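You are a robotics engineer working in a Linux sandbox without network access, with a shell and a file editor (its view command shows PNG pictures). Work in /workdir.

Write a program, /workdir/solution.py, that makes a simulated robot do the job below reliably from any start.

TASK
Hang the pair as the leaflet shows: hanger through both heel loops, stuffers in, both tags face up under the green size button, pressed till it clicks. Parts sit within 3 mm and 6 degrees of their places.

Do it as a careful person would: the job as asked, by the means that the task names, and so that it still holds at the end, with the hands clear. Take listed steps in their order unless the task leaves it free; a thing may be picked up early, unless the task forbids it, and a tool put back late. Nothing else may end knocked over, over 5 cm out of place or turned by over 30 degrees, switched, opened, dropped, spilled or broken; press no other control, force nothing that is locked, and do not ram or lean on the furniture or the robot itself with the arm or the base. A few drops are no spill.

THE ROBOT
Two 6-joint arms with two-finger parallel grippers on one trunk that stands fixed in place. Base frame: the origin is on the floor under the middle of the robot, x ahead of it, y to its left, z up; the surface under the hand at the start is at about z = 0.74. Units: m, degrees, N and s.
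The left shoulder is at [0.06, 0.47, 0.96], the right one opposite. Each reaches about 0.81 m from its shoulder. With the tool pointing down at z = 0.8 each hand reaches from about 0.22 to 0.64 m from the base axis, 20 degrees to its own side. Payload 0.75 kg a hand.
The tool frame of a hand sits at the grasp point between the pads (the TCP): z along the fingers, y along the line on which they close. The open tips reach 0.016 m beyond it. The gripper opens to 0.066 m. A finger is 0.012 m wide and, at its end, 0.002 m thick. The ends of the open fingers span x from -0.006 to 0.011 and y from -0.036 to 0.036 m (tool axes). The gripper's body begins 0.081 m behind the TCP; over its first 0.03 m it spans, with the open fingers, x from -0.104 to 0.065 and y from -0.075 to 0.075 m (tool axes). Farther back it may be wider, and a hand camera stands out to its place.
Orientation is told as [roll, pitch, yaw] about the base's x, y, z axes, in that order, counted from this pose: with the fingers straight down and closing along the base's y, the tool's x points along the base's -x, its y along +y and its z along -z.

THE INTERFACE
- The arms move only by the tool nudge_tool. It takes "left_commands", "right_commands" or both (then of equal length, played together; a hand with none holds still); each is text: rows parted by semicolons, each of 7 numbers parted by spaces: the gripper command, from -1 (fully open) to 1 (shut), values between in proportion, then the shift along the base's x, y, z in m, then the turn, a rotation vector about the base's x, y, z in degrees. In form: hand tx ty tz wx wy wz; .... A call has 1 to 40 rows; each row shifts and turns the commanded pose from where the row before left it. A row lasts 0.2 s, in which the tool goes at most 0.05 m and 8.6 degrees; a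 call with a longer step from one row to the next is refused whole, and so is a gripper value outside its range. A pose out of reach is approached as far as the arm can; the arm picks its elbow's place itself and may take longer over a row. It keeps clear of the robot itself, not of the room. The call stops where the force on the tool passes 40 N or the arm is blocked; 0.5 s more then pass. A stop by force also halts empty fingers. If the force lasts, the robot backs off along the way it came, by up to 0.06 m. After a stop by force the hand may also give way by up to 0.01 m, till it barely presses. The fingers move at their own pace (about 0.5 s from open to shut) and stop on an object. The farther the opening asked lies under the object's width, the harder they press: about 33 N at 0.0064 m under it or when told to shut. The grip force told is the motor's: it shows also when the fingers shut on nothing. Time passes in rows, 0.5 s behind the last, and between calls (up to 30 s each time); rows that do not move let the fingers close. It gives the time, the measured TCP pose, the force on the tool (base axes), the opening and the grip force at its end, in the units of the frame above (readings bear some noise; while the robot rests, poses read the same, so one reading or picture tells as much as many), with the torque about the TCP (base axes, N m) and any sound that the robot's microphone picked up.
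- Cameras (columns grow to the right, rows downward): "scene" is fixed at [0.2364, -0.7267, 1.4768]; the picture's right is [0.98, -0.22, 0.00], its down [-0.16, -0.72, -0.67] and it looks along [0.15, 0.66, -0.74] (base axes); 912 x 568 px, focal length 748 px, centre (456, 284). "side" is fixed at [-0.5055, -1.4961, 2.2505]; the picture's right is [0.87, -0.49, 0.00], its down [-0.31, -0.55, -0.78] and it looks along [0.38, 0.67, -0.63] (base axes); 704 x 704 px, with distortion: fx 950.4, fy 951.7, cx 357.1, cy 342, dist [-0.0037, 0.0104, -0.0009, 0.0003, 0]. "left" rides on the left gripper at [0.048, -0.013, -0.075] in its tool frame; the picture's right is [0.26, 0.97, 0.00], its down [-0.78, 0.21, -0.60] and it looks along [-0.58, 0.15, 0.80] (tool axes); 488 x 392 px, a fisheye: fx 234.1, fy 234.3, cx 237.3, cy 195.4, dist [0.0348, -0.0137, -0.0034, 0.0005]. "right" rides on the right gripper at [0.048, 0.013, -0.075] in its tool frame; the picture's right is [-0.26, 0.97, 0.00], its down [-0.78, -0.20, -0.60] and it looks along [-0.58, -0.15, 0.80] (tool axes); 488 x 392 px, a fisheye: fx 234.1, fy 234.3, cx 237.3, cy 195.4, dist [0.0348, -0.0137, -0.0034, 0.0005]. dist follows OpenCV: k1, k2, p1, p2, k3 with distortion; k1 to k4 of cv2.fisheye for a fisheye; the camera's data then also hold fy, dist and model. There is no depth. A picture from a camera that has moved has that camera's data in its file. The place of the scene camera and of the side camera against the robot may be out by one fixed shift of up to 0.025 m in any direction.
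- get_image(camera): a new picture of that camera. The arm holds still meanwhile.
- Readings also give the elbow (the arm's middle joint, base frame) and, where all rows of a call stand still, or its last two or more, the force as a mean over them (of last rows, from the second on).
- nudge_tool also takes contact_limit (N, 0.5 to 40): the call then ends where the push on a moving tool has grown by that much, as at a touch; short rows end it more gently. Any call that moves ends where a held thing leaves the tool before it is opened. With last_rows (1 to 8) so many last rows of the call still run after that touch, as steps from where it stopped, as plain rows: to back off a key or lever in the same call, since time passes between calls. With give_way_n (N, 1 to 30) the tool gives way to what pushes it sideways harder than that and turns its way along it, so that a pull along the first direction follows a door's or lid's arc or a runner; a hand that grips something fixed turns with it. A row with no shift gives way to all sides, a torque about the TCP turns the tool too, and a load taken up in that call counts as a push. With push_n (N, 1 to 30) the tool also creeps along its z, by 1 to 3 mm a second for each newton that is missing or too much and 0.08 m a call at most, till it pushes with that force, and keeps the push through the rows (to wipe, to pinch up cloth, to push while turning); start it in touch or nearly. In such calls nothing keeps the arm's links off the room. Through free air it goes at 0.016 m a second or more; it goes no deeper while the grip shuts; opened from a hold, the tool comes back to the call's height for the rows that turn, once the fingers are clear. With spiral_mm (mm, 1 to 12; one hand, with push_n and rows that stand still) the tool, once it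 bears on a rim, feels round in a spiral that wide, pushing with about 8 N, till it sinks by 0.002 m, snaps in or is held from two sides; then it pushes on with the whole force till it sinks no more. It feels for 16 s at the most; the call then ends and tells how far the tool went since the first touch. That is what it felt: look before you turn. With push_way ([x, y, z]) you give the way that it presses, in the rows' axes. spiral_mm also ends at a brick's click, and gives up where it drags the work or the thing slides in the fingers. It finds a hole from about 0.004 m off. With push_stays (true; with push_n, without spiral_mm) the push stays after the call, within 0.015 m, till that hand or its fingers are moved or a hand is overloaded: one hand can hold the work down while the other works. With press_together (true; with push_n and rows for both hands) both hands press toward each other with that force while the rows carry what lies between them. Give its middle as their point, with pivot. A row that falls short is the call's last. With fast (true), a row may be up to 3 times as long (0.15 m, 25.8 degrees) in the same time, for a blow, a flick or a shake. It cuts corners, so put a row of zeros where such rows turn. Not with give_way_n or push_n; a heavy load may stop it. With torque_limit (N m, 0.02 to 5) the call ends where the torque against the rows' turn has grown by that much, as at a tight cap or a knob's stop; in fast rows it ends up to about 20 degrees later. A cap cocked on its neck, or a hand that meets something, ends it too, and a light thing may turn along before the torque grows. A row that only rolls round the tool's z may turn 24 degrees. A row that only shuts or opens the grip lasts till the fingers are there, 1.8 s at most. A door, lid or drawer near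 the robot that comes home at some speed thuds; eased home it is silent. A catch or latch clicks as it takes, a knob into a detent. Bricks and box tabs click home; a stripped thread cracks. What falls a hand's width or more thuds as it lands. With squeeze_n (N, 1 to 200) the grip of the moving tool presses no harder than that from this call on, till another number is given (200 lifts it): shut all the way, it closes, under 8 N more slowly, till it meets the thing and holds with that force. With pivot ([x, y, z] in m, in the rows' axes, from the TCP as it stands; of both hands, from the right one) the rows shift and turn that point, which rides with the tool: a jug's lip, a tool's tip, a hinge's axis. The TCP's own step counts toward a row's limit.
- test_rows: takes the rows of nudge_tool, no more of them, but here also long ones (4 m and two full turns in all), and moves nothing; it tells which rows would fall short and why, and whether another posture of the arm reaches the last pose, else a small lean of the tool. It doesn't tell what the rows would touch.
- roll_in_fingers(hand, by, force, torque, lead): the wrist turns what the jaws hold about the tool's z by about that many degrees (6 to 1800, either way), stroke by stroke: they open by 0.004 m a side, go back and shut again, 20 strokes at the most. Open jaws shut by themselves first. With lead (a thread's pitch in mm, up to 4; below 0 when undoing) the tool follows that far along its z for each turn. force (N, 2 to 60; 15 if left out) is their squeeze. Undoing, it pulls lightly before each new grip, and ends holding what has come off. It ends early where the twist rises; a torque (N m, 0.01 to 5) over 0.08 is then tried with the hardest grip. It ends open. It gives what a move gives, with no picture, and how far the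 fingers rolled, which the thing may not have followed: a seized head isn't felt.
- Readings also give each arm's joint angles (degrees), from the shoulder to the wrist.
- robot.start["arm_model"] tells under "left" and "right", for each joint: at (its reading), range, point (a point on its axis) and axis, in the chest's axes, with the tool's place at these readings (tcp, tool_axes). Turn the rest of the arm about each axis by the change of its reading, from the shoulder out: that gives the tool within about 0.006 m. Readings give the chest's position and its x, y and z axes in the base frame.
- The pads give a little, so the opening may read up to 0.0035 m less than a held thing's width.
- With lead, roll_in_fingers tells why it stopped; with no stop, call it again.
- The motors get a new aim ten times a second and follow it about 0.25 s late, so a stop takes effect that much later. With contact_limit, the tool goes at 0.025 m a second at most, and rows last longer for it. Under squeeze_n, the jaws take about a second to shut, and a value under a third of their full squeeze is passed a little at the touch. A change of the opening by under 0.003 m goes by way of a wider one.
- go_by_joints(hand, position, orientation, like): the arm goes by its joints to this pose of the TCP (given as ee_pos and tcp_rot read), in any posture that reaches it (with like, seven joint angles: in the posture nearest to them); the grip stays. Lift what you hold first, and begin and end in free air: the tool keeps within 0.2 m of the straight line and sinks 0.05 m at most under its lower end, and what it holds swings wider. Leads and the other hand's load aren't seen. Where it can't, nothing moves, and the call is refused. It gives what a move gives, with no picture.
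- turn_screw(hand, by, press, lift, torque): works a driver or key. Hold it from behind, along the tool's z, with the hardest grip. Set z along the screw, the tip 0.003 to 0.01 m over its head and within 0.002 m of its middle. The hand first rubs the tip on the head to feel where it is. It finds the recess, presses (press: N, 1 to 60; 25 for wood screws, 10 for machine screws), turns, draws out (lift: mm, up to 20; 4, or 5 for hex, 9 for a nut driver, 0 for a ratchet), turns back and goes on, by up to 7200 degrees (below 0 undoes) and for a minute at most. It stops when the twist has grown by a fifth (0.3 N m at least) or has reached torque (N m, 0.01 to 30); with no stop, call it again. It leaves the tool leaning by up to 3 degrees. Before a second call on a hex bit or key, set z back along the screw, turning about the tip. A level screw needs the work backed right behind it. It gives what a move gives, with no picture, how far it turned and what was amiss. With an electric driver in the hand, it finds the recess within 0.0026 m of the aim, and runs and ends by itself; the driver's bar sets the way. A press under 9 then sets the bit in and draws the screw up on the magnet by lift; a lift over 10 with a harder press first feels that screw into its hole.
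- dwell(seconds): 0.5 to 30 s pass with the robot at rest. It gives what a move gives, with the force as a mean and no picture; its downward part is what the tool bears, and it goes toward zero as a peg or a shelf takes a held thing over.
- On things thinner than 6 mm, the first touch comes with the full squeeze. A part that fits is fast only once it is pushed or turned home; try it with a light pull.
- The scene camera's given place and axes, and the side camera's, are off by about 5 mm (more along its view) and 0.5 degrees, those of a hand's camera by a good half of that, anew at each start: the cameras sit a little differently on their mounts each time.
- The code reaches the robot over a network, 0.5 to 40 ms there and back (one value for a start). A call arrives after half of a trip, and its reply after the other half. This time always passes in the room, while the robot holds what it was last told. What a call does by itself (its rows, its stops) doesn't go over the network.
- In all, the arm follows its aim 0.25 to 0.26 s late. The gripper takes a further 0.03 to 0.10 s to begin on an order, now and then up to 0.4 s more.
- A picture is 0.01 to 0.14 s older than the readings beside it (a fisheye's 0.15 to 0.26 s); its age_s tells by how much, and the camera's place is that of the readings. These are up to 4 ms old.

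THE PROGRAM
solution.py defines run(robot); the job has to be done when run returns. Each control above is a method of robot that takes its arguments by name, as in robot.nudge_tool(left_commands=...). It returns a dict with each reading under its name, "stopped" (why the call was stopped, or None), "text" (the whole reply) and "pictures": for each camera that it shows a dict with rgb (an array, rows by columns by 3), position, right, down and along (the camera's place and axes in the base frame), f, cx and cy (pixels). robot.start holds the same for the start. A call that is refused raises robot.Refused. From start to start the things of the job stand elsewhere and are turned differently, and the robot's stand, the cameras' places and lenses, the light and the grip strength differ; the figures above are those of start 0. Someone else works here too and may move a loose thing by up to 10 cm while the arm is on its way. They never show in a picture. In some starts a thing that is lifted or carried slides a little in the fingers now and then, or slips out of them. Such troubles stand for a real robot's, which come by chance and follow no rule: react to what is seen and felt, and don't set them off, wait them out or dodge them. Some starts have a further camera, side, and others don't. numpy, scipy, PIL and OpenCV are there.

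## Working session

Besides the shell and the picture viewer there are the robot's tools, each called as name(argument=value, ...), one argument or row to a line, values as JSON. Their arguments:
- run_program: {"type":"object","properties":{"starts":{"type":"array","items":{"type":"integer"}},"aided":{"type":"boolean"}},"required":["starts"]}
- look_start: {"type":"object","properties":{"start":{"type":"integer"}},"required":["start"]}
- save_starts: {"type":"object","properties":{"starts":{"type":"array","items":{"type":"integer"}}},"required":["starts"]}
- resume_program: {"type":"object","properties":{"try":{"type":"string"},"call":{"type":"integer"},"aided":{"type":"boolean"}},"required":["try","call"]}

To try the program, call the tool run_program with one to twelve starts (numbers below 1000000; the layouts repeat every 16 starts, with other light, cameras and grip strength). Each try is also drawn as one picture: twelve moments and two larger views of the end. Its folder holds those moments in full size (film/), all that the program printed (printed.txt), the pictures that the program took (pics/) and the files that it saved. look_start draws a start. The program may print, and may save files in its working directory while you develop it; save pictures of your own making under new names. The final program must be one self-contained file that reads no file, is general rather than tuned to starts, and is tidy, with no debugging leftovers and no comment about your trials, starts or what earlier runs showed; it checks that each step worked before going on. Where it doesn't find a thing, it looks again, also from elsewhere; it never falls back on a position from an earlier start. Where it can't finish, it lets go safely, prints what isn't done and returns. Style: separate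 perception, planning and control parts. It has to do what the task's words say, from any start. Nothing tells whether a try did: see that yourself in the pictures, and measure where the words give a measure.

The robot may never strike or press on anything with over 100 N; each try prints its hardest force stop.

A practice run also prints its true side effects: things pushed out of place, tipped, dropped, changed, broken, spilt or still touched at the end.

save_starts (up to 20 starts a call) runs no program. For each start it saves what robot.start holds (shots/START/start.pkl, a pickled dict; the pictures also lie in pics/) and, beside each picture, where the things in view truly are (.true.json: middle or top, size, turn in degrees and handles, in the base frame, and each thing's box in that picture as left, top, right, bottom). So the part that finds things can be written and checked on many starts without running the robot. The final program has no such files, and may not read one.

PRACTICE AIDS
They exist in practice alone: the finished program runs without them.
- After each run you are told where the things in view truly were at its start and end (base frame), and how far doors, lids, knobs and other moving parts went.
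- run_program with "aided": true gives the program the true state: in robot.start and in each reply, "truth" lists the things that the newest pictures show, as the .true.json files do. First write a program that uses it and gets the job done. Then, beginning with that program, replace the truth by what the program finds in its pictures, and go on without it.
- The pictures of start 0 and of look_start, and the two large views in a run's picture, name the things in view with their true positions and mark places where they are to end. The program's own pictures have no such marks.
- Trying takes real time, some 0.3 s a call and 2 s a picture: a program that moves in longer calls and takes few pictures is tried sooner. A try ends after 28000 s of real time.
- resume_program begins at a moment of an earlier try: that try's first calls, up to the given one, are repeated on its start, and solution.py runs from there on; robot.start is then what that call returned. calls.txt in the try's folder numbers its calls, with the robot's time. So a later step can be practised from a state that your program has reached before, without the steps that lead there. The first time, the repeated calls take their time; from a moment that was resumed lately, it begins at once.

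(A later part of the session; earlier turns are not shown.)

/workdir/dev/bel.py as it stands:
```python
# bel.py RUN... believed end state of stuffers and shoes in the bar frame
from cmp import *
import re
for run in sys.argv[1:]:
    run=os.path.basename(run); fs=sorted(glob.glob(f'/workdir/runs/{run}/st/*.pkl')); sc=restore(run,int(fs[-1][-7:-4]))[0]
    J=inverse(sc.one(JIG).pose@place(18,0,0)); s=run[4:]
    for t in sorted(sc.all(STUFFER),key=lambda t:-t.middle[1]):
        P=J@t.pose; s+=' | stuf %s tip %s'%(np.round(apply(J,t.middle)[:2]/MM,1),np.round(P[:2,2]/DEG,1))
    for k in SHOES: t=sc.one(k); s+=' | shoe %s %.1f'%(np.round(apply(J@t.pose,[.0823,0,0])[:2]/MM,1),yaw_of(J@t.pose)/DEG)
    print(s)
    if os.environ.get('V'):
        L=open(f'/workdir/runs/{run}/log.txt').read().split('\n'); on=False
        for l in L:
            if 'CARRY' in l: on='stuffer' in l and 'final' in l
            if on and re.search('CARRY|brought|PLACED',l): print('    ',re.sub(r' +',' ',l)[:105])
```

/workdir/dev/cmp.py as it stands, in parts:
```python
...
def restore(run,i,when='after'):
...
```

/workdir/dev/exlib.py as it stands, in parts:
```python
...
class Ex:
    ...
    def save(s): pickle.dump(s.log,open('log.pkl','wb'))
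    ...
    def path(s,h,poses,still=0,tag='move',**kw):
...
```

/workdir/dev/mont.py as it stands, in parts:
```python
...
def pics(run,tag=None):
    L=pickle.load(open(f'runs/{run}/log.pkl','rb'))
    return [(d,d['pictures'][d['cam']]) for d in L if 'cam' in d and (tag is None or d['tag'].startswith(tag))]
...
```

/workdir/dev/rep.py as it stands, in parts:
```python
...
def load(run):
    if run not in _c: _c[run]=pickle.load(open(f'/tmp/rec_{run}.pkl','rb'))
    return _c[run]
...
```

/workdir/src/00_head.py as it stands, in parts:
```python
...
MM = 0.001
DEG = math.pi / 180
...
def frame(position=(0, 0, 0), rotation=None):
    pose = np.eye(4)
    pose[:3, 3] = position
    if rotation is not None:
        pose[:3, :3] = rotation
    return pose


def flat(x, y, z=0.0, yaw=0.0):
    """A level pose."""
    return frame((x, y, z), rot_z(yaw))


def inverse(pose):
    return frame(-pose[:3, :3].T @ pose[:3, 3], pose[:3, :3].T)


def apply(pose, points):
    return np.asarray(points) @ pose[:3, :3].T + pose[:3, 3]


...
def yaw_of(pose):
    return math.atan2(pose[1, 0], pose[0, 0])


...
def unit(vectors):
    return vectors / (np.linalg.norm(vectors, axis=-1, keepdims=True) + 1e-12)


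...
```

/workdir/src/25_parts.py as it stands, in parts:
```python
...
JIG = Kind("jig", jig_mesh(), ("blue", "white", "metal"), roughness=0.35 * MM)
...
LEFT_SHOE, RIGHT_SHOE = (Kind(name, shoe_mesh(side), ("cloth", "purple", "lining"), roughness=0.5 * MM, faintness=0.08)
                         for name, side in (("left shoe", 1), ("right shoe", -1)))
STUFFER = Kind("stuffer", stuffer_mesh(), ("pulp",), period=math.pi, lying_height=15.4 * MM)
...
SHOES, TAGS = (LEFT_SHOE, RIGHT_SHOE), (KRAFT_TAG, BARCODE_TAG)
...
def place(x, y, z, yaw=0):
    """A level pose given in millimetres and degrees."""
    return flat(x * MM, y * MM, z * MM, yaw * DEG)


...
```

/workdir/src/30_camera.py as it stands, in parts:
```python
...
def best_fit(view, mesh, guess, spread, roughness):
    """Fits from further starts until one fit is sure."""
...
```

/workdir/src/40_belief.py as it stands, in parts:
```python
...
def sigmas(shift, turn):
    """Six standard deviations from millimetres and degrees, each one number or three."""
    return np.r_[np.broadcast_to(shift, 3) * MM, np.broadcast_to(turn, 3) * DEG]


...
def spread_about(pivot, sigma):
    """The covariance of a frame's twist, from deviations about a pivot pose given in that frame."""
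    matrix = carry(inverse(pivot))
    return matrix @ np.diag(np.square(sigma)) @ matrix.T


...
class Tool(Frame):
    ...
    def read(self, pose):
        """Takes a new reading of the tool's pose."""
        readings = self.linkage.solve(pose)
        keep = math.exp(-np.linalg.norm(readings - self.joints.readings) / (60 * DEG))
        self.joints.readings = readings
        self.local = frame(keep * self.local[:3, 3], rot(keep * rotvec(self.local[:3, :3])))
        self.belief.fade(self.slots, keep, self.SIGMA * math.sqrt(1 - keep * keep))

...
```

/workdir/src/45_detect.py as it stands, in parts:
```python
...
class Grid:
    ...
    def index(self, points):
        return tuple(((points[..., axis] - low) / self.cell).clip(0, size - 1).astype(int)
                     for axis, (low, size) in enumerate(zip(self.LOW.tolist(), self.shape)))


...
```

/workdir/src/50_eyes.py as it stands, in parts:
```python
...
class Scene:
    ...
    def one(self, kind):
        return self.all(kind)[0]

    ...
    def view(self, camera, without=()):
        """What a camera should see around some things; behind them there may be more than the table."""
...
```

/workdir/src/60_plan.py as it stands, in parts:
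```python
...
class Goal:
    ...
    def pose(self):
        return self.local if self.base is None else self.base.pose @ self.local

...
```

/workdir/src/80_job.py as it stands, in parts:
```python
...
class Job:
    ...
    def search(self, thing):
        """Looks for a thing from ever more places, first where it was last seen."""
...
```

```bash
cd /workdir/dev; cat > stuf_data.py <<'EOF'
# collect hand-camera pictures of stuffers standing on the table (tilt known)
from cmp import *
import re
out=[]
for run in sorted(glob.glob('/workdir/runs/03[1-4]_*')):
    run=os.path.basename(run); L=open(f'/workdir/runs/{run}/log.txt').read().split('\n'); on=False; pics=[]
    for l in L:
        if 'CARRY' in l: on='stuffer' in l and re.search(r'from \[.* (739|74\d)\.\]',l) is not None; pics=[]
        m=re.search(r'pic (\d+) call \d+ (left|right)',l)
        if m and on: pics.append(int(m.group(1)))
        if on and ' shut ' in l:
            out+=[(run,p,k) for k,p in enumerate(pics[::-1][:3])]; on=False
pickle.dump(out,open('/tmp/stuf_pics.pkl','wb')); print(len(out))
EOF
python stuf_data.py; cat > stuf_fit.py <<'EOF'
from cmp import *
rows=[]
for run,i,k in pickle.load(open('/tmp/stuf_pics.pkl','rb')):
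    if k: continue
    sc,d,pic=restore(run,i)
    if not d['watched']: continue
    t=sc.things[d['watched'][0]]; cam=d['camera']
    if t.kind is not STUFFER or t.has_toppled: continue
    believed=t.pose[:2,2]/DEG
    top=apply(t.pose,[0,0,.06]); P=flat(top[0],top[1],t.pose[2,3],yaw_of(t.pose)); G=inverse(sc.cameras[cam].pose)@P
    eye=inverse(G)[:3,3]-(0,0,.06)
    f=best_fit(sc.view(cam,[t]),t.kind.mesh,G,spread_about(frame((0,0,.06)),sigmas(1.5,(8,8,3))),t.kind.roughness)
    C=np.linalg.inv(f.information+np.linalg.inv(f.spread)); tip=(inverse(G)@f.pose)[:2,2]/DEG
    u=unit(eye[:2]); ang=math.degrees(math.atan2(np.linalg.norm(eye[:2]),eye[2]))
    rows.append((ang,'%-14s %3d ang %2.0f az %4.0f tip toward eye %5.1f side %5.1f sig %.1f %.1f score %.2f n %d dz %.1f| belief %s'%(run[4:],i,ang,math.degrees(math.atan2(u[1],u[0])),tip@u,tip@[-u[1],u[0]],*np.sqrt(np.diag(C))[3:5]/DEG,f.score,f.count,f.twist[2]/MM,np.round(believed,1))))
for r in sorted(rows): print(r[1])
EOF
python stuf_fit.py
```

```text
354
start1021       55 ang  7 az -168 tip toward eye   0.3 side  -0.2 sig 3.4 1.7 score 0.73 n 137 dz 0.2| belief [-0.1  0.1]
start1005       58 ang  8 az -162 tip toward eye   0.3 side  -0.3 sig 2.6 1.9 score 0.75 n 141 dz 0.3| belief [0.1 0. ]
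start47        132 ang  8 az   61 tip toward eye  -1.0 side   1.1 sig 1.8 2.0 score 0.66 n 139 dz 0.4| belief [-0.2 -0.6]
start1011       66 ang  8 az  147 tip toward eye   0.9 side  -3.2 sig 3.0 1.8 score 0.76 n 135 dz 0.1| belief [-0.3  0.1]
start40         92 ang  9 az  124 tip toward eye   1.4 side  -1.6 sig 2.2 2.2 score 0.69 n 140 dz 0.3| belief [-0.1  0.7]
start1023      107 ang  9 az  -51 tip toward eye   3.0 side   0.4 sig 1.8 2.0 score 0.71 n 145 dz 0.5| belief [ 0.2 -0. ]
start51        140 ang  9 az -138 tip toward eye   2.5 side   0.9 sig 2.0 1.9 score 0.76 n 142 dz 0.3| belief [0.2 0. ]
start1022       64 ang  9 az  123 tip toward eye  -1.9 side   0.6 sig 2.0 2.3 score 0.63 n 133 dz -0.0| belief [-0.  0.]
start1020       26 ang  9 az  -56 tip toward eye   2.2 side   0.1 sig 1.9 2.2 score 0.74 n 136 dz 0.8| belief [0.2 0. ]
start1009       42 ang  9 az   67 tip toward eye  -1.8 side   1.4 sig 2.4 2.3 score 0.71 n 137 dz 0.1| belief [-0.1 -0.2]
start1019       77 ang 10 az  135 tip toward eye  -0.9 side  -1.9 sig 2.1 2.1 score 0.73 n 142 dz 0.5| belief [0.3 0.5]
start45        313 ang 10 az  -63 tip toward eye   1.9 side   1.1 sig 2.1 2.3 score 0.67 n 148 dz 0.0| belief [-0.3 -1.6]
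start1016       56 ang 10 az  136 tip toward eye   2.3 side  -1.2 sig 2.6 2.3 score 0.72 n 134 dz 0.1| belief [-0.1 -0.1]
start43         72 ang 10 az  -45 tip toward eye   2.0 side   0.2 sig 2.2 2.3 score 0.66 n 136 dz 0.2| belief [ 0.3 -0.2]
start40        101 ang 10 az  -53 tip toward eye   2.2 side  -0.1 sig 2.4 2.6 score 0.61 n 140 dz 0.2| belief [0.6 0.1]
start47         98 ang 10 az  -42 tip toward eye   1.3 side   0.4 sig 2.2 2.4 score 0.67 n 136 dz 0.3| belief [ 0.1 -0.1]
start49         80 ang 10 az  -52 tip toward eye   5.2 side  -2.6 sig 2.5 2.6 score 0.56 n 135 dz 0.7| belief [ 0.2 -0. ]
start1004       26 ang 10 az  -45 tip toward eye   1.7 side  -0.3 sig 2.1 2.4 score 0.71 n 135 dz 0.6| belief [-0.  -0.1]
start1014       56 ang 11 az  128 tip toward eye   3.2 side  -0.9 sig 2.3 2.6 score 0.72 n 141 dz 0.6| belief [-0.1  0.1]
start41         62 ang 11 az -150 tip toward eye   2.7 side  -2.7 sig 2.0 2.4 score 0.67 n 129 dz 0.4| belief [-0.1  0.1]
start46         80 ang 11 az  -48 tip toward eye   0.0 side   0.9 sig 0.5 1.1 score 0.59 n 136 dz 0.6| belief [ 0.  -0.1]
start1017       54 ang 11 az -137 tip toward eye   1.2 side  -2.3 sig 1.0 1.8 score 0.62 n 137 dz 0.1| belief [ 0. -0.]
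start1007       80 ang 12 az  -51 tip toward eye  -0.1 side  -0.0 sig 0.4 1.1 score 0.67 n 151 dz 0.3| belief [0.1 0. ]
start44         26 ang 12 az  -50 tip toward eye  -0.1 side  -0.1 sig 0.4 0.5 score 0.70 n 136 dz 0.5| belief [-0.1 -0. ]
start1013       96 ang 12 az -139 tip toward eye   0.1 side  -0.2 sig 0.4 0.5 score 0.66 n 135 dz 0.5| belief [-0.1 -0.1]
start1015       79 ang 13 az   49 tip toward eye   0.2 side   0.4 sig 0.2 0.4 score 0.65 n 136 dz 0.0| belief [-0.1  0. ]
start41         81 ang 13 az  -42 tip toward eye  -0.7 side   0.8 sig 0.3 0.3 score 0.75 n 134 dz 0.0| belief [-0.3  0.1]
start1021       65 ang 13 az  -30 tip toward eye  -0.0 side   0.3 sig 0.4 0.4 score 0.63 n 137 dz 0.0| belief [-0.   0.2]
start1002       42 ang 14 az -140 tip toward eye  -0.0 side  -0.8 sig 0.3 0.4 score 0.62 n 136 dz 0.1| belief [-0.2 -0.1]
start1019      139 ang 14 az  148 tip toward eye  -0.1 side   2.5 sig 0.2 0.3 score 0.66 n 155 dz 0.4| belief [0.1 0.3]
start1018       49 ang 14 az -130 tip toward eye   0.1 side  -0.5 sig 0.2 0.4 score 0.64 n 142 dz 0.3| belief [-0.1 -0.1]
start43         83 ang 14 az  -29 tip toward eye   0.2 side   0.2 sig 0.4 0.3 score 0.67 n 135 dz 0.5| belief [0.1 0.1]
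start54         99 ang 14 az  -26 tip toward eye   0.1 side   0.2 sig 0.3 0.3 score 0.66 n 139 dz 0.3| belief [0.1 0.1]
start1001       53 ang 15 az -137 tip toward eye  -0.3 side  -0.3 sig 0.5 0.5 score 0.57 n 145 dz 0.2| belief [-0. -0.]
start42         42 ang 15 az -135 tip toward eye  -0.3 side  -0.6 sig 0.3 0.3 score 0.59 n 144 dz 0.1| belief [-0.2 -0.1]
start49        104 ang 15 az  143 tip toward eye   0.5 side   0.0 sig 0.3 0.3 score 0.74 n 136 dz -0.0| belief [ 0.1 -0.2]
start54        112 ang 15 az  154 tip toward eye   0.2 side   0.1 sig 0.3 0.2 score 0.73 n 139 dz 0.6| belief [-0. -0.]
start1014       43 ang 15 az  -33 tip toward eye   0.1 side   0.5 sig 0.3 0.3 score 0.67 n 142 dz 0.7| belief [-0.1  0.1]
start47         87 ang 16 az   77 tip toward eye  -0.2 side  -0.0 sig 0.2 0.3 score 0.71 n 141 dz 0.1| belief [0.1 0.3]
start45        322 ang 16 az -177 tip toward eye   0.1 side   0.6 sig 0.7 0.3 score 0.55 n 149 dz -0.1| belief [ 0.1 -0.1]
start1023       96 ang 17 az   72 tip toward eye  -0.2 side   0.3 sig 0.2 0.3 score 0.73 n 147 dz 0.5| belief [0.2 0. ]
start1022       77 ang 17 az  -27 tip toward eye  -0.1 side  -0.1 sig 0.2 0.2 score 0.71 n 136 dz -0.1| belief [0.4 0. ]
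start1020       62 ang 17 az  -24 tip toward eye   0.1 side   0.1 sig 0.3 0.3 score 0.55 n 139 dz 0.4| belief [0.  0.1]
start1007       68 ang 18 az   79 tip toward eye   0.2 side   0.3 sig 0.2 0.3 score 0.64 n 136 dz 0.4| belief [ 0.1 -0.2]
start51        129 ang 18 az  -20 tip toward eye   0.6 side   0.1 sig 0.3 0.2 score 0.60 n 144 dz -0.2| belief [-0.   0.1]
start51        150 ang 18 az  -22 tip toward eye   0.1 side   0.1 sig 0.2 0.2 score 0.62 n 144 dz -0.2| belief [ 0.2 -0.2]
start51        116 ang 18 az  158 tip toward eye   0.4 side   0.1 sig 0.2 0.2 score 0.60 n 146 dz 0.4| belief [ 0.1 -0.2]
start1012       76 ang 19 az  -20 tip toward eye   0.9 side   0.4 sig 0.3 0.2 score 0.57 n 146 dz -0.2| belief [-0.2  0.4]
start1011       54 ang 19 az  156 tip toward eye   0.5 side   0.3 sig 0.2 0.2 score 0.60 n 142 dz -0.0| belief [ 0.1 -0.3]
start1006       74 ang 19 az  -24 tip toward eye   0.4 side   0.1 sig 0.2 0.3 score 0.66 n 137 dz -0.0| belief [0.1 0.1]
start1004       62 ang 20 az  -21 tip toward eye   0.0 side   0.1 sig 0.3 0.3 score 0.51 n 139 dz 0.2| belief [-0.1  0. ]
start46         91 ang 20 az  -26 tip toward eye  -0.1 side   0.3 sig 0.2 0.2 score 0.63 n 140 dz -0.1| belief [0.  0.1]
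start1001       81 ang 20 az  -71 tip toward eye  -1.0 side  -0.3 sig 0.3 0.3 score 0.52 n 137 dz -0.3| belief [-0.1  0.2]
start1005       69 ang 20 az  -23 tip toward eye   0.1 side   0.2 sig 0.2 0.2 score 0.62 n 144 dz -0.1| belief [0.  0.2]
start46        112 ang 20 az  155 tip toward eye  -0.7 side   0.1 sig 0.2 0.2 score 0.66 n 141 dz -0.1| belief [ 0.6 -0.3]
start44         81 ang 20 az  -24 tip toward eye   0.2 side   0.5 sig 0.3 0.3 score 0.61 n 141 dz 0.4| belief [-0.   0.6]
start1009       53 ang 20 az  154 tip toward eye   0.3 side   0.3 sig 0.2 0.3 score 0.60 n 143 dz 0.1| belief [ 0.2 -0.2]
start44         72 ang 21 az  -27 tip toward eye   0.2 side   0.1 sig 0.2 0.4 score 0.54 n 141 dz 0.4| belief [-0.1  0.1]
start1020      101 ang 22 az  160 tip toward eye  -0.6 side  -0.3 sig 0.2 0.3 score 0.68 n 142 dz 0.7| belief [-0.1  0.6]
start1011       76 ang 24 az  161 tip toward eye   0.7 side  -0.1 sig 0.2 0.2 score 0.66 n 145 dz 0.1| belief [ 0.3 -0.6]
start1013       68 ang 24 az  -20 tip toward eye   0.2 side   0.0 sig 0.2 0.3 score 0.63 n 143 dz 0.3| belief [ 0.1 -0.2]
start1016       67 ang 24 az  162 tip toward eye   0.4 side  -0.1 sig 0.2 0.3 score 0.70 n 144 dz 0.1| belief [ 0.1 -0.1]
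start1024       86 ang 25 az  158 tip toward eye   0.3 side   0.0 sig 0.2 0.3 score 0.62 n 148 dz 0.3| belief [ 0.1 -0.2]
start41        141 ang 25 az -158 tip toward eye  -0.1 side  -0.1 sig 0.2 0.3 score 0.76 n 142 dz 0.2| belief [ 0.5 -0.2]
start52        122 ang 25 az  166 tip toward eye  -0.1 side  -0.1 sig 0.2 0.3 score 0.67 n 148 dz 0.3| belief [0.  0.1]
start1004       73 ang 25 az  -17 tip toward eye   0.5 side   0.2 sig 0.2 0.3 score 0.66 n 145 dz 0.5| belief [0.  0.1]
start1019       54 ang 29 az  165 tip toward eye   0.4 side  -0.0 sig 0.2 0.3 score 0.70 n 155 dz -0.1| belief [ 0.1 -0. ]
start40         48 ang 29 az  163 tip toward eye   0.2 side   0.1 sig 0.2 0.3 score 0.70 n 153 dz -0.0| belief [ 0.1 -0.1]
start1016       32 ang 29 az  165 tip toward eye   0.4 side  -0.4 sig 0.2 0.3 score 0.68 n 148 dz 0.1| belief [-0.1 -0.1]
start43         49 ang 29 az  167 tip toward eye   0.7 side  -0.0 sig 0.2 0.3 score 0.70 n 150 dz -0.0| belief [ 0.2 -0.3]
start1024       44 ang 30 az  -19 tip toward eye   0.0 side   0.0 sig 0.2 0.3 score 0.68 n 153 dz 0.3| belief [ 0. -0.]
start46         48 ang 30 az  164 tip toward eye  -0.8 side  -0.4 sig 0.2 0.3 score 0.66 n 152 dz -0.4| belief [ 0.3 -0.1]
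start40        136 ang 34 az  165 tip toward eye  -0.2 side  -0.1 sig 0.2 0.3 score 0.80 n 158 dz -0.1| belief [-0.   0.1]
start43         92 ang 35 az  168 tip toward eye   0.1 side  -0.0 sig 0.2 0.3 score 0.66 n 155 dz -0.2| belief [-0.6 -0.3]
start44         90 ang 41 az  165 tip toward eye   0.1 side  -0.3 sig 0.2 0.5 score 0.65 n 161 dz -0.1| belief [-0.1  0.3]
start1017       65 ang 41 az  103 tip toward eye  -0.8 side   0.3 sig 0.3 0.2 score 0.59 n 169 dz -0.2| belief [ 0.1 -0.2]
start44        144 ang 41 az  -15 tip toward eye   0.8 side  -0.3 sig 0.2 0.5 score 0.73 n 163 dz 0.5| belief [-0.6  0.5]
start50        246 ang 43 az   11 tip toward eye  -0.6 side   0.2 sig 0.2 0.4 score 0.76 n 162 dz -0.3| belief [-0.   0.1]
start1010       98 ang 44 az   12 tip toward eye   0.1 side   0.0 sig 0.2 0.4 score 0.79 n 163 dz -0.1| belief [-0.1 -0. ]
start1012       65 ang 44 az  171 tip toward eye  -0.4 side   0.0 sig 0.2 0.4 score 0.73 n 170 dz -0.1| belief [ 0. -0.]
start45        344 ang 45 az  167 tip toward eye  -0.4 side   0.0 sig 0.2 0.3 score 0.74 n 177 dz 0.0| belief [ 0.2 -0.1]
start41         71 ang 45 az  103 tip toward eye  -0.9 side   0.3 sig 0.4 0.2 score 0.74 n 165 dz -0.0| belief [ 0.1 -0.2]
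start52        109 ang 46 az  172 tip toward eye  -1.0 side  -0.2 sig 0.2 0.4 score 0.67 n 167 dz -0.1| belief [0.1 0.1]
start1015       68 ang 49 az   11 tip toward eye   0.6 side  -0.8 sig 0.2 0.5 score 0.61 n 172 dz 0.4| belief [0.1 0.2]
start1006       63 ang 51 az  170 tip toward eye  -0.2 side   0.1 sig 0.2 0.5 score 0.72 n 168 dz 0.1| belief [ 0.4 -0.1]
start1024       67 ang 52 az  169 tip toward eye   0.5 side   0.0 sig 0.2 0.5 score 0.62 n 173 dz 0.4| belief [-0.2  0.1]
start45        304 ang 54 az  -11 tip toward eye   0.6 side  -0.2 sig 0.1 0.4 score 0.71 n 186 dz 0.2| belief [-0.   0.1]
start1002       54 ang 54 az  169 tip toward eye   0.9 side  -0.1 sig 0.2 0.5 score 0.67 n 173 dz 0.2| belief [-0.2  0.1]
start49         93 ang 55 az  170 tip toward eye   0.1 side   0.2 sig 0.2 0.5 score 0.57 n 174 dz 0.1| belief [-0.  -0.2]
start1001       91 ang 55 az  168 tip toward eye   0.2 side  -0.1 sig 0.2 0.6 score 0.59 n 180 dz -0.1| belief [ 0.  -0.1]
start41        151 ang 55 az  173 tip toward eye  -1.5 side  -0.3 sig 0.2 0.7 score 0.60 n 167 dz -0.4| belief [0.1 0.5]
start42         53 ang 56 az  -13 tip toward eye   0.5 side  -0.0 sig 0.2 0.5 score 0.67 n 184 dz 0.2| belief [-0.1  0. ]
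start43        101 ang 56 az  173 tip toward eye  -0.1 side   0.0 sig 0.2 0.5 score 0.65 n 173 dz 0.2| belief [-0.2 -0.1]
start1021       44 ang 56 az   -8 tip toward eye   0.3 side  -0.4 sig 0.2 0.5 score 0.74 n 176 dz 0.1| belief [0.1 0. ]
start1017       75 ang 56 az  171 tip toward eye  -0.9 side  -0.4 sig 0.2 0.6 score 0.61 n 176 dz -0.1| belief [0.2 0.4]
start42         62 ang 56 az  168 tip toward eye   0.5 side   0.1 sig 0.2 0.5 score 0.67 n 194 dz 0.3| belief [-0.1  0.1]
start1018       66 ang 56 az  168 tip toward eye   0.4 side   0.0 sig 0.2 0.6 score 0.73 n 179 dz -0.1| belief [ 0.  -0.1]
start1005       47 ang 57 az  171 tip toward eye   0.4 side   0.3 sig 0.2 0.5 score 0.75 n 178 dz 0.3| belief [0. 0.]
start1022       17 ang 58 az   82 tip toward eye  -0.4 side  -0.0 sig 0.4 0.2 score 0.71 n 179 dz 0.1| belief [0.2 0. ]
start1006       16 ang 61 az   82 tip toward eye  -0.8 side   0.1 sig 0.4 0.2 score 0.75 n 181 dz 0.2| belief [0.3 0. ]
start46         16 ang 62 az   80 tip toward eye  -0.2 side   0.1 sig 0.4 0.2 score 0.72 n 193 dz 0.1| belief [0.1 0. ]
start41        111 ang 66 az  174 tip toward eye  -0.3 side   0.1 sig 0.2 0.7 score 0.65 n 175 dz 0.4| belief [0.5 0.2]
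start1010      108 ang 66 az  172 tip toward eye  -0.3 side   0.2 sig 0.2 0.6 score 0.56 n 194 dz -0.0| belief [ 0.3 -0.2]
start1023       83 ang 68 az  174 tip toward eye  -0.2 side   1.3 sig 0.5 1.4 score 0.28 n 170 dz 0.8| belief [0.5 0.6]
start50        258 ang 69 az  172 tip toward eye  -0.0 side   0.4 sig 0.2 0.6 score 0.58 n 209 dz 0.7| belief [ 0.1 -0.3]
start50        199 ang 69 az   -8 tip toward eye  -0.3 side  -0.1 sig 0.1 0.5 score 0.70 n 202 dz 0.2| belief [-0. -0.]
start1010       87 ang 70 az   -8 tip toward eye  -0.2 side  -0.1 sig 0.1 0.5 score 0.69 n 196 dz 0.2| belief [ 0.2 -0.1]
start1013       78 ang 70 az -172 tip toward eye   0.8 side  -0.2 sig 0.2 0.7 score 0.76 n 151 dz -0.0| belief [ 0.2 -0.1]
start47         78 ang 71 az   -7 tip toward eye  -1.3 side  -0.2 sig 0.2 0.6 score 0.69 n 187 dz 0.4| belief [ 0.2 -0.1]
```

```bash
cd /workdir/dev; python tip.py ../runs/034_* > /tmp/tip2.txt; sed 's/ foot//g; s/ tip//g; s/ mid//g' /tmp/tip2.txt | cut -c10-; echo; python bel.py ../runs/034_* | cut -c6-150; grep -c "CARRY" ../runs/034_*/log.txt | tr '\n' ' '
```

```text
1013  L |  45.6   0.7  26.0  2.2  0.6  46.9   1.0 |  44.7   1.4  22.9  1.5  0.8  45.5   1.9 |  45.2  -0.4  23.1  2.8 -1.8  46.8  -1.4
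1013  L |  45.8   0.2  27.0  0.7  0.7  46.2   0.6 |  45.8   0.1  23.6  1.9 -2.0  46.8  -1.1 |  45.2  -0.4  23.1  2.8 -1.8  46.8  -1.4
1013  R |  47.1  -0.1  27.6  2.0  0.5  48.2   0.2 |  46.2   2.3  23.7  2.1  0.0  47.4   2.4 |  48.0  -0.8  23.5  1.6 -1.7  48.9  -1.8
1013  R |  48.1  -0.0  27.7  1.6  1.2  49.0   0.7 |  47.9  -0.5  23.2  1.9  2.3  48.9   0.8 |  48.0  -0.8  23.5  1.6 -1.7  48.9  -1.8
1013  R |  47.7  -1.0  26.8  1.2 -0.4  48.4  -1.2 |  48.1  -0.8  23.6  1.6 -1.7  48.9  -1.7 |  48.0  -0.8  23.5  1.6 -1.7  48.9  -1.8
1014  L |  46.5   0.6  27.0  2.0  0.4  47.6   0.9 |  46.8   0.5  23.5  1.7  1.8  47.7   1.5 |  46.2   0.4  23.0  1.7  2.2  47.2   1.6
1014  R |  47.1   0.8  27.0  1.4 -0.1  47.9   0.7 |  47.1   0.8  23.4  1.4  1.4  47.8   1.5 |  45.7   1.0  23.1  2.3  1.6  47.0   1.8
1015  L |  47.0   0.9  26.2  1.4  0.1  47.7   0.9 |  46.9   0.7  23.4  1.4  1.2  47.7   1.4 |  47.3   1.2  23.1  1.8  1.5  48.3   2.0
1015  R |  45.7   0.8  26.8  1.5 -0.4  46.5   0.6 |  49.5   2.9  23.6  1.7 -0.0  50.4   2.9 |  46.3  -1.5  23.1  1.4 -1.0  47.0  -2.0
1015  R |  46.0  -1.7  27.6  2.1  0.7  47.2  -1.3 |  46.1  -1.5  23.6  1.6 -0.6  47.0  -1.8 |  46.3  -1.5  23.1  1.4 -1.0  47.0  -2.0
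1016  L |  47.2   0.2  27.2  1.5  0.4  48.1   0.4 |  46.8  -0.3  23.6  1.8  2.0  47.8   0.8 |  46.5   0.2  22.9  1.5  1.9  47.4   1.2
1016  R |  46.5   1.9  26.5  1.8 -0.7  47.5   1.5 |  46.7   1.8  23.4  1.7  0.4  47.7   2.1 |  46.5   1.8  23.4  1.6  0.5  47.4   2.1
1017  L |  46.3  -0.1  25.9  1.3  0.2  47.0   0.0 |  45.7  -0.8  23.6  1.8  0.6  46.7  -0.5 |  45.6  -0.6  22.5  2.0  0.9  46.7  -0.1
1017  R |  45.7   0.1  26.8  1.5  0.3  46.5   0.2 |  45.0  -0.1  23.5  2.4  1.3  46.4   0.7 |  46.1   0.3  22.4  2.6  1.5  47.6   1.1
1018  L |  45.9  -0.1  28.5  3.0  0.3  47.6   0.1 |  46.3   0.4  23.5  1.9  1.8  47.4   1.4 |  45.9   0.2  22.8  2.5  2.6  47.4   1.6
1018  R |  46.3  -0.7  26.9  1.8  0.1  47.3  -0.6 |  46.2  -0.2  23.2  1.6  1.2  47.1   0.5 |  46.4  -1.2  23.1  2.8 -1.0  48.0  -1.7
1018  R |  46.4  -0.9  26.6  1.1  1.3  47.0  -0.2 |  46.5  -1.2  23.4  2.3 -1.4  47.8  -2.0 |  46.4  -1.2  23.1  2.8 -1.0  48.0  -1.7
1019  L |  45.8   1.3  26.3  1.4  0.3  46.6   1.4 |  47.1   2.0  23.6  1.3  0.6  47.8   2.3 | -66.1 -161.8   0.1  0.1  0.7 -66.0 -161.4
1019  L |  48.2   1.4  25.7  0.0  0.4  48.2   1.6 |  46.2  -3.1  23.7  1.4 -0.2  47.0  -3.2 | -66.1 -161.8   0.1  0.1  0.7 -66.0 -161.4
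1020  L |  47.1   0.9  26.6  2.1  0.7  48.3   1.2 |  46.5   1.4  23.7  1.8  1.5  47.5   2.3 |  47.5  -0.2  23.4  1.8  2.5  48.5   1.2
1020  L |  46.2   0.8  28.6  3.1  0.6  48.0   1.1 |  46.3   1.4  23.7  2.0  1.1  47.5   2.0 |  47.5  -0.2  23.4  1.8  2.5  48.5   1.2
1020  L |  47.5  -0.5  27.2  2.5  0.6  48.8  -0.1 |  47.2  -0.3  23.6  2.0  2.3  48.3   1.0 |  47.5  -0.2  23.4  1.8  2.5  48.5   1.2
1020  R |  47.0   1.0  26.5  1.9 -0.2  48.1   0.9 |  47.4   0.2  23.6  1.8 -1.8  48.4  -0.8 |  46.9   0.1  22.4  1.8 -2.2  47.9  -1.2
1021  L |  46.2  -0.6  25.9  1.6  0.0  47.1  -0.5 |  46.8  -0.8  23.6  1.5 -1.4  47.6  -1.6 |  46.2  -0.3  23.3  2.2 -2.2  47.4  -1.6
1021  R |  47.3  -0.6  26.1  1.7  0.2  48.2  -0.5 |  46.7   0.5  23.6  1.7  0.3  47.7   0.6 |  46.1   0.9  22.8  2.1  0.2  47.2   1.0
1022  L |  46.7   0.6  26.7  2.1  0.5  47.8   0.9 |  46.8   1.4  23.6  1.2  0.9  47.5   1.9 |  45.9   1.2  23.6  1.6  1.1  46.8   1.8
1022  R |  46.2  -1.1  26.9  1.5  0.1  47.1  -1.0 |  46.2  -1.3  23.6  1.8 -0.8  47.2  -1.7 |  46.4  -1.6  23.1  1.5 -0.8  47.3  -2.0
1023  L |  45.6   1.1  26.6  1.3 -0.6  46.3   0.8 |  45.4   1.1  23.4  2.0  1.9  46.5   2.1 |  45.8   0.5  23.3  1.6  2.4  46.7   1.8
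1023  R |  46.5  -1.8  29.7  1.9  0.0  47.5  -1.7 |  46.2  -1.8  23.6  1.6 -0.8  47.1  -2.3 |  45.8  -1.2  22.6  2.1 -1.4  46.9  -2.0
1024  L |  46.1   1.5  26.0  1.5  0.2  47.0   1.6 |  46.1   1.2  23.5  2.6  1.7  47.6   2.2 |  47.6  -0.3  23.1  1.6  1.8  48.5   0.7
1024  L |  45.7  -0.7  26.9  1.4 -0.3  46.5  -0.9 |  46.2  -0.4  23.5  2.2  1.8  47.4   0.6 |  47.6  -0.3  23.1  1.6  1.8  48.5   0.7
1024  R |  46.6   0.9  27.1  1.8 -0.5  47.6   0.6 |  46.7   0.4  23.4  1.8  1.2  47.7   1.0 |  45.7   0.1  22.7  2.4  1.8  47.0   1.1

1013 | stuf [46.8 41.6] tip [ 2.7 -1.7] | stuf [ 47.1 -41.5] tip [1.4 1.4] | shoe [82.4 43.1] 0.4 | shoe [ 80.7 -42.5] 0.9
1014 | stuf [47.2 44.2] tip [1.7 2.3] | stuf [ 47.2 -43.9] tip [ 2.6 -1.8] | shoe [82.4 42.5] 0.0 | shoe [ 82.3 -41.7] 0.1
1015 | stuf [47.5 45.1] tip [1.7 1.7] | stuf [ 48.  -42.3] tip [1.3 0.7] | shoe [81.6 43.2] 0.4 | shoe [ 83.4 -43.5] 0.8
1016 | stuf [47.3 44.1] tip [1.5 1.5] | stuf [ 47.2 -43.8] tip [ 1.6 -0.9] | shoe [82.3 43.4] 0.3 | shoe [ 82.1 -41.5] -0.2
1017 | stuf [47.7 42.6] tip [1.9 0.9] | stuf [ 47.3 -44.6] tip [ 2.4 -1.8] | shoe [83.4 42.7] -0.1 | shoe [ 82.2 -42.8] 0.6
1018 | stuf [47.2 44.5] tip [2.4 2.7] | stuf [ 47.5 -42.4] tip [2.6 0.9] | shoe [82.3 43.1] 0.5 | shoe [ 82.1 -43.7] 0.6
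1019 | stuf [-84.   78.1] tip [-0.3  0.6] | stuf [ -67.1 -118.6] tip [-0.2  0.6] | shoe [82.5 41.8] -0.4 | shoe [ 82.3 -42.7] 0.2
1020 | stuf [48.6 43.8] tip [1.5 2.4] | stuf [ 46.8 -40.5] tip [1.8 2.2] | shoe [82.6 42.8] 0.2 | shoe [ 81.2 -41.5] 0.1
1021 | stuf [47.3 41.7] tip [ 2.2 -2.1] | stuf [ 46.6 -42.7] tip [ 2.  -0.7] | shoe [82.2 43.6] 0.7 | shoe [ 81.7 -41.6] -0.6
1022 | stuf [45.5 43.7] tip [1.3 1. ] | stuf [ 46.5 -41.3] tip [1.5 0.5] | shoe [81.3 41.8] -0.1 | shoe [ 81.5 -42.6] 0.7
1023 | stuf [45.5 43.9] tip [1.6 2.4] | stuf [ 46.8 -41. ] tip [2.2 1.4] | shoe [81.  42.3] 0.3 | shoe [ 82.1 -42.9] 0.1
1024 | stuf [48.2 44.6] tip [1.6 1.8] | stuf [ 47.1 -43.9] tip [ 2.4 -2.1] | shoe [82.1 43.8] -0.1 | shoe [ 82.5 -42.3] 0.1
../runs/034_start1013/log.txt:14 ../runs/034_start1014/log.txt:8 ../runs/034_start1015/log.txt:11 ../runs/034_start1016/log.txt:9 ../runs/034_start1017/log.txt:10 ../runs/034_start1018/log.txt:10 ../runs/034_start1019/log.txt:12 ../runs/034_start1020/log.txt:14 ../runs/034_start1021/log.txt:10 ../runs/034_start1022/log.txt:10 ../runs/034_start1023/log.txt:15 ../runs/034_start1024/log.txt:11 
```

```bash
cd /workdir/dev; cat > tip2.py <<'EOF'
from cmp import *
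import re
R=[]
for run in sorted(glob.glob('/workdir/runs/03[1-9]_*')):
    run=os.path.basename(run); L=open(f'/workdir/runs/{run}/log.txt').read().split('\n'); pics=[]; on=False
    for l in L:
        if 'CARRY' in l: on='stuffer' in l and 'final' in l; pics=[]; head=l; nb=0
        m=re.search(r'pic (\d+) call \d+ (left|right)',l)
        if m: pics.append(int(m.group(1)))
        if 'brought' in l: nb+=1
        if on and 'PLACED' in l:
            on=False
            sc,d,_=restore(run,pics[-2]); i=d['watched'][0]; t=sc.things[i]
            if not t.held: continue
            sh=min((sc.one(k) for k in SHOES),key=lambda s:np.linalg.norm(s.middle-t.middle)); sd=1 if sh.kind is LEFT_SHOE else -1; j=sc.things.index(sh)
            eye=apply(inverse(t.pose),sc.cameras[d['camera']].pose[:3,3])-(0,0,.06); ang=math.degrees(math.atan2(np.linalg.norm(eye[:2]),eye[2]))
            def f(sc):
                P=inverse(sc.things[j].pose)@sc.things[i].pose; Q=inverse(sc.one(JIG).pose@place(18.3,42.7*sd,0))@sc.things[j].pose
                return np.r_[P[:2,3]/MM*(1,sd),apply(P,t.kind.mesh.centre)[:2]/MM*(1,sd),apply(Q,[.047,0,0])[:2]/MM*(1,sd)-(47,0)]
            a,b,c=f(restore(run,pics[0],'before')[0]),f(sc),f(restore(run,pics[-1])[0])
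            corr=re.search(r'from \[.* (739|74\d)\.\]',head) is None
            R.append(np.r_[int(run[:3]),int(run.split('start')[1]),corr,ang,nb,b[:2],c[:4],c[4:]-a[4:],a[4:]])
R=np.array(R); np.save('/tmp/tip2.npy',R)
EOF
python tip2.py; cat > /tmp/q.py <<'EOF'
import numpy as np
np.set_printoptions(precision=2,suppress=True,linewidth=200)
R=np.load('/tmp/tip2.npy'); R=R[~((R[:,1]==1019)&(R[:,2]==1))]
def show(name,m):
    X=R[m]; d=X[:,7]-X[:,5]; e=np.hypot(X[:,9]-46.95,X[:,10]); ej=np.hypot(X[:,9]-46.95+X[:,11]+X[:,13],X[:,10]+X[:,12]+X[:,14])
    print('%-22s n %2d brings %.1f held x %.1f±%.1f drop dx %.2f±%.2f mid x %.1f±%.1f |y| %.1f±%.1f shoe push x %.2f±%.2f y %.2f±%.2f | e rms %.2f max %.1f ej rms %.2f max %.1f'%(name,len(X),X[:,4].mean(),X[:,5].mean(),X[:,5].std(),d.mean(),d.std(),X[:,9].mean(),X[:,9].std(),abs(X[:,10]).mean(),abs(X[:,10]).std(),X[:,11].mean(),X[:,11].std(),X[:,12].mean(),X[:,12].std(),np.sqrt(np.mean(e**2)),e.max(),np.sqrt(np.mean(ej**2)),ej.max()))
old,new=R[:,0]<34,R[:,0]==34; first=R[:,2]==0
for n,m in (('old',old),('new',new)):
    show(n+' first',m&first); show(n+' corr',m&~first)
    for lo,hi in ((0,13),(13,32),(32,90)): show(n+' ang %d-%d'%(lo,hi),m&first&(R[:,3]>=lo)&(R[:,3]<hi))
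for lo,hi in ((40,46),(46,46.5),(46.5,47),(47,47.5),(47.5,50)): show('held %.1f-%.1f'%(lo,hi),(R[:,5]>=lo)&(R[:,5]<hi))
print('shoe before',R[first][:,13:15].mean(0),R[first][:,13:15].std(0))
EOF
python /tmp/q.py
```

```text
old first              n 44 brings 1.5 held x 47.0±0.6 drop dx 0.06±0.54 mid x 48.0±0.8 |y| 1.3±0.5 shoe push x -0.03±0.53 y 0.03±0.65 | e rms 1.92 max 3.2 ej rms 2.02 max 4.7
old corr               n  3 brings 1.7 held x 46.6±0.7 drop dx -0.06±1.08 mid x 47.7±0.7 |y| 1.1±0.9 shoe push x -0.20±0.33 y -0.30±0.17 | e rms 1.79 max 2.9 ej rms 2.32 max 2.8
old ang 0-13           n  6 brings 1.2 held x 47.0±0.6 drop dx 0.10±0.40 mid x 48.0±0.4 |y| 1.5±0.3 shoe push x -0.55±0.17 y -0.00±0.39 | e rms 1.89 max 2.2 ej rms 1.79 max 3.4
old ang 13-32          n 21 brings 1.5 held x 47.1±0.7 drop dx -0.05±0.40 mid x 48.0±0.8 |y| 1.3±0.4 shoe push x -0.21±0.44 y -0.05±0.80 | e rms 1.92 max 2.8 ej rms 1.91 max 3.8
old ang 32-90          n 17 brings 1.6 held x 46.9±0.4 drop dx 0.17±0.69 mid x 48.0±0.8 |y| 1.3±0.5 shoe push x 0.36±0.44 y 0.15±0.47 | e rms 1.93 max 3.2 ej rms 2.22 max 4.7
new first              n 23 brings 1.7 held x 46.4±0.5 drop dx 0.06±0.95 mid x 47.5±0.9 |y| 1.6±0.7 shoe push x -0.53±1.09 y 0.20±0.71 | e rms 2.00 max 4.5 ej rms 2.22 max 6.0
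new corr               n  8 brings 1.6 held x 46.7±0.9 drop dx 0.09±0.24 mid x 47.8±0.8 |y| 1.4±0.5 shoe push x -0.34±0.66 y 0.40±0.30 | e rms 1.89 max 2.6 ej rms 1.82 max 3.0
new ang 0-13           n  8 brings 2.0 held x 46.5±0.6 drop dx 0.37±1.45 mid x 47.8±1.1 |y| 1.8±0.8 shoe push x -1.14±1.39 y 0.26±0.76 | e rms 2.41 max 4.5 ej rms 2.96 max 6.0
new ang 13-32          n  9 brings 1.8 held x 46.5±0.5 drop dx -0.01±0.37 mid x 47.5±0.5 |y| 1.5±0.6 shoe push x -0.62±0.47 y -0.09±0.68 | e rms 1.77 max 2.3 ej rms 1.58 max 2.5
new ang 32-90          n  6 brings 1.3 held x 46.2±0.4 drop dx -0.23±0.49 mid x 47.0±0.8 |y| 1.4±0.6 shoe push x 0.45±0.42 y 0.57±0.48 | e rms 1.69 max 2.4 ej rms 1.88 max 2.6
held 40.0-46.0         n 13 brings 1.5 held x 45.8±0.1 drop dx 0.40±1.14 mid x 47.1±1.1 |y| 1.6±0.7 shoe push x -0.24±0.60 y 0.47±0.45 | e rms 2.03 max 4.5 ej rms 2.35 max 6.0
held 46.0-46.5         n 15 brings 1.8 held x 46.3±0.1 drop dx 0.09±0.33 mid x 47.4±0.3 |y| 1.5±0.5 shoe push x -0.43±1.12 y 0.21±0.66 | e rms 1.70 max 2.3 ej rms 2.27 max 4.2
held 46.5-47.0         n 17 brings 1.2 held x 46.8±0.1 drop dx 0.06±0.44 mid x 47.8±0.4 |y| 1.5±0.4 shoe push x -0.21±0.74 y -0.08±0.44 | e rms 1.83 max 2.9 ej rms 1.71 max 3.4
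held 47.0-47.5         n 22 brings 1.5 held x 47.2±0.1 drop dx -0.16±0.68 mid x 48.1±0.6 |y| 1.2±0.6 shoe push x -0.14±0.74 y 0.06±0.52 | e rms 1.85 max 3.2 ej rms 2.04 max 4.7
held 47.5-50.0         n 11 brings 2.1 held x 47.8±0.3 drop dx 0.04±0.53 mid x 48.8±0.6 |y| 1.4±0.5 shoe push x -0.06±0.34 y -0.06±1.02 | e rms 2.39 max 3.2 ej rms 2.02 max 3.8
shoe before [-0.13 -0.24] [0.8  0.85]
```

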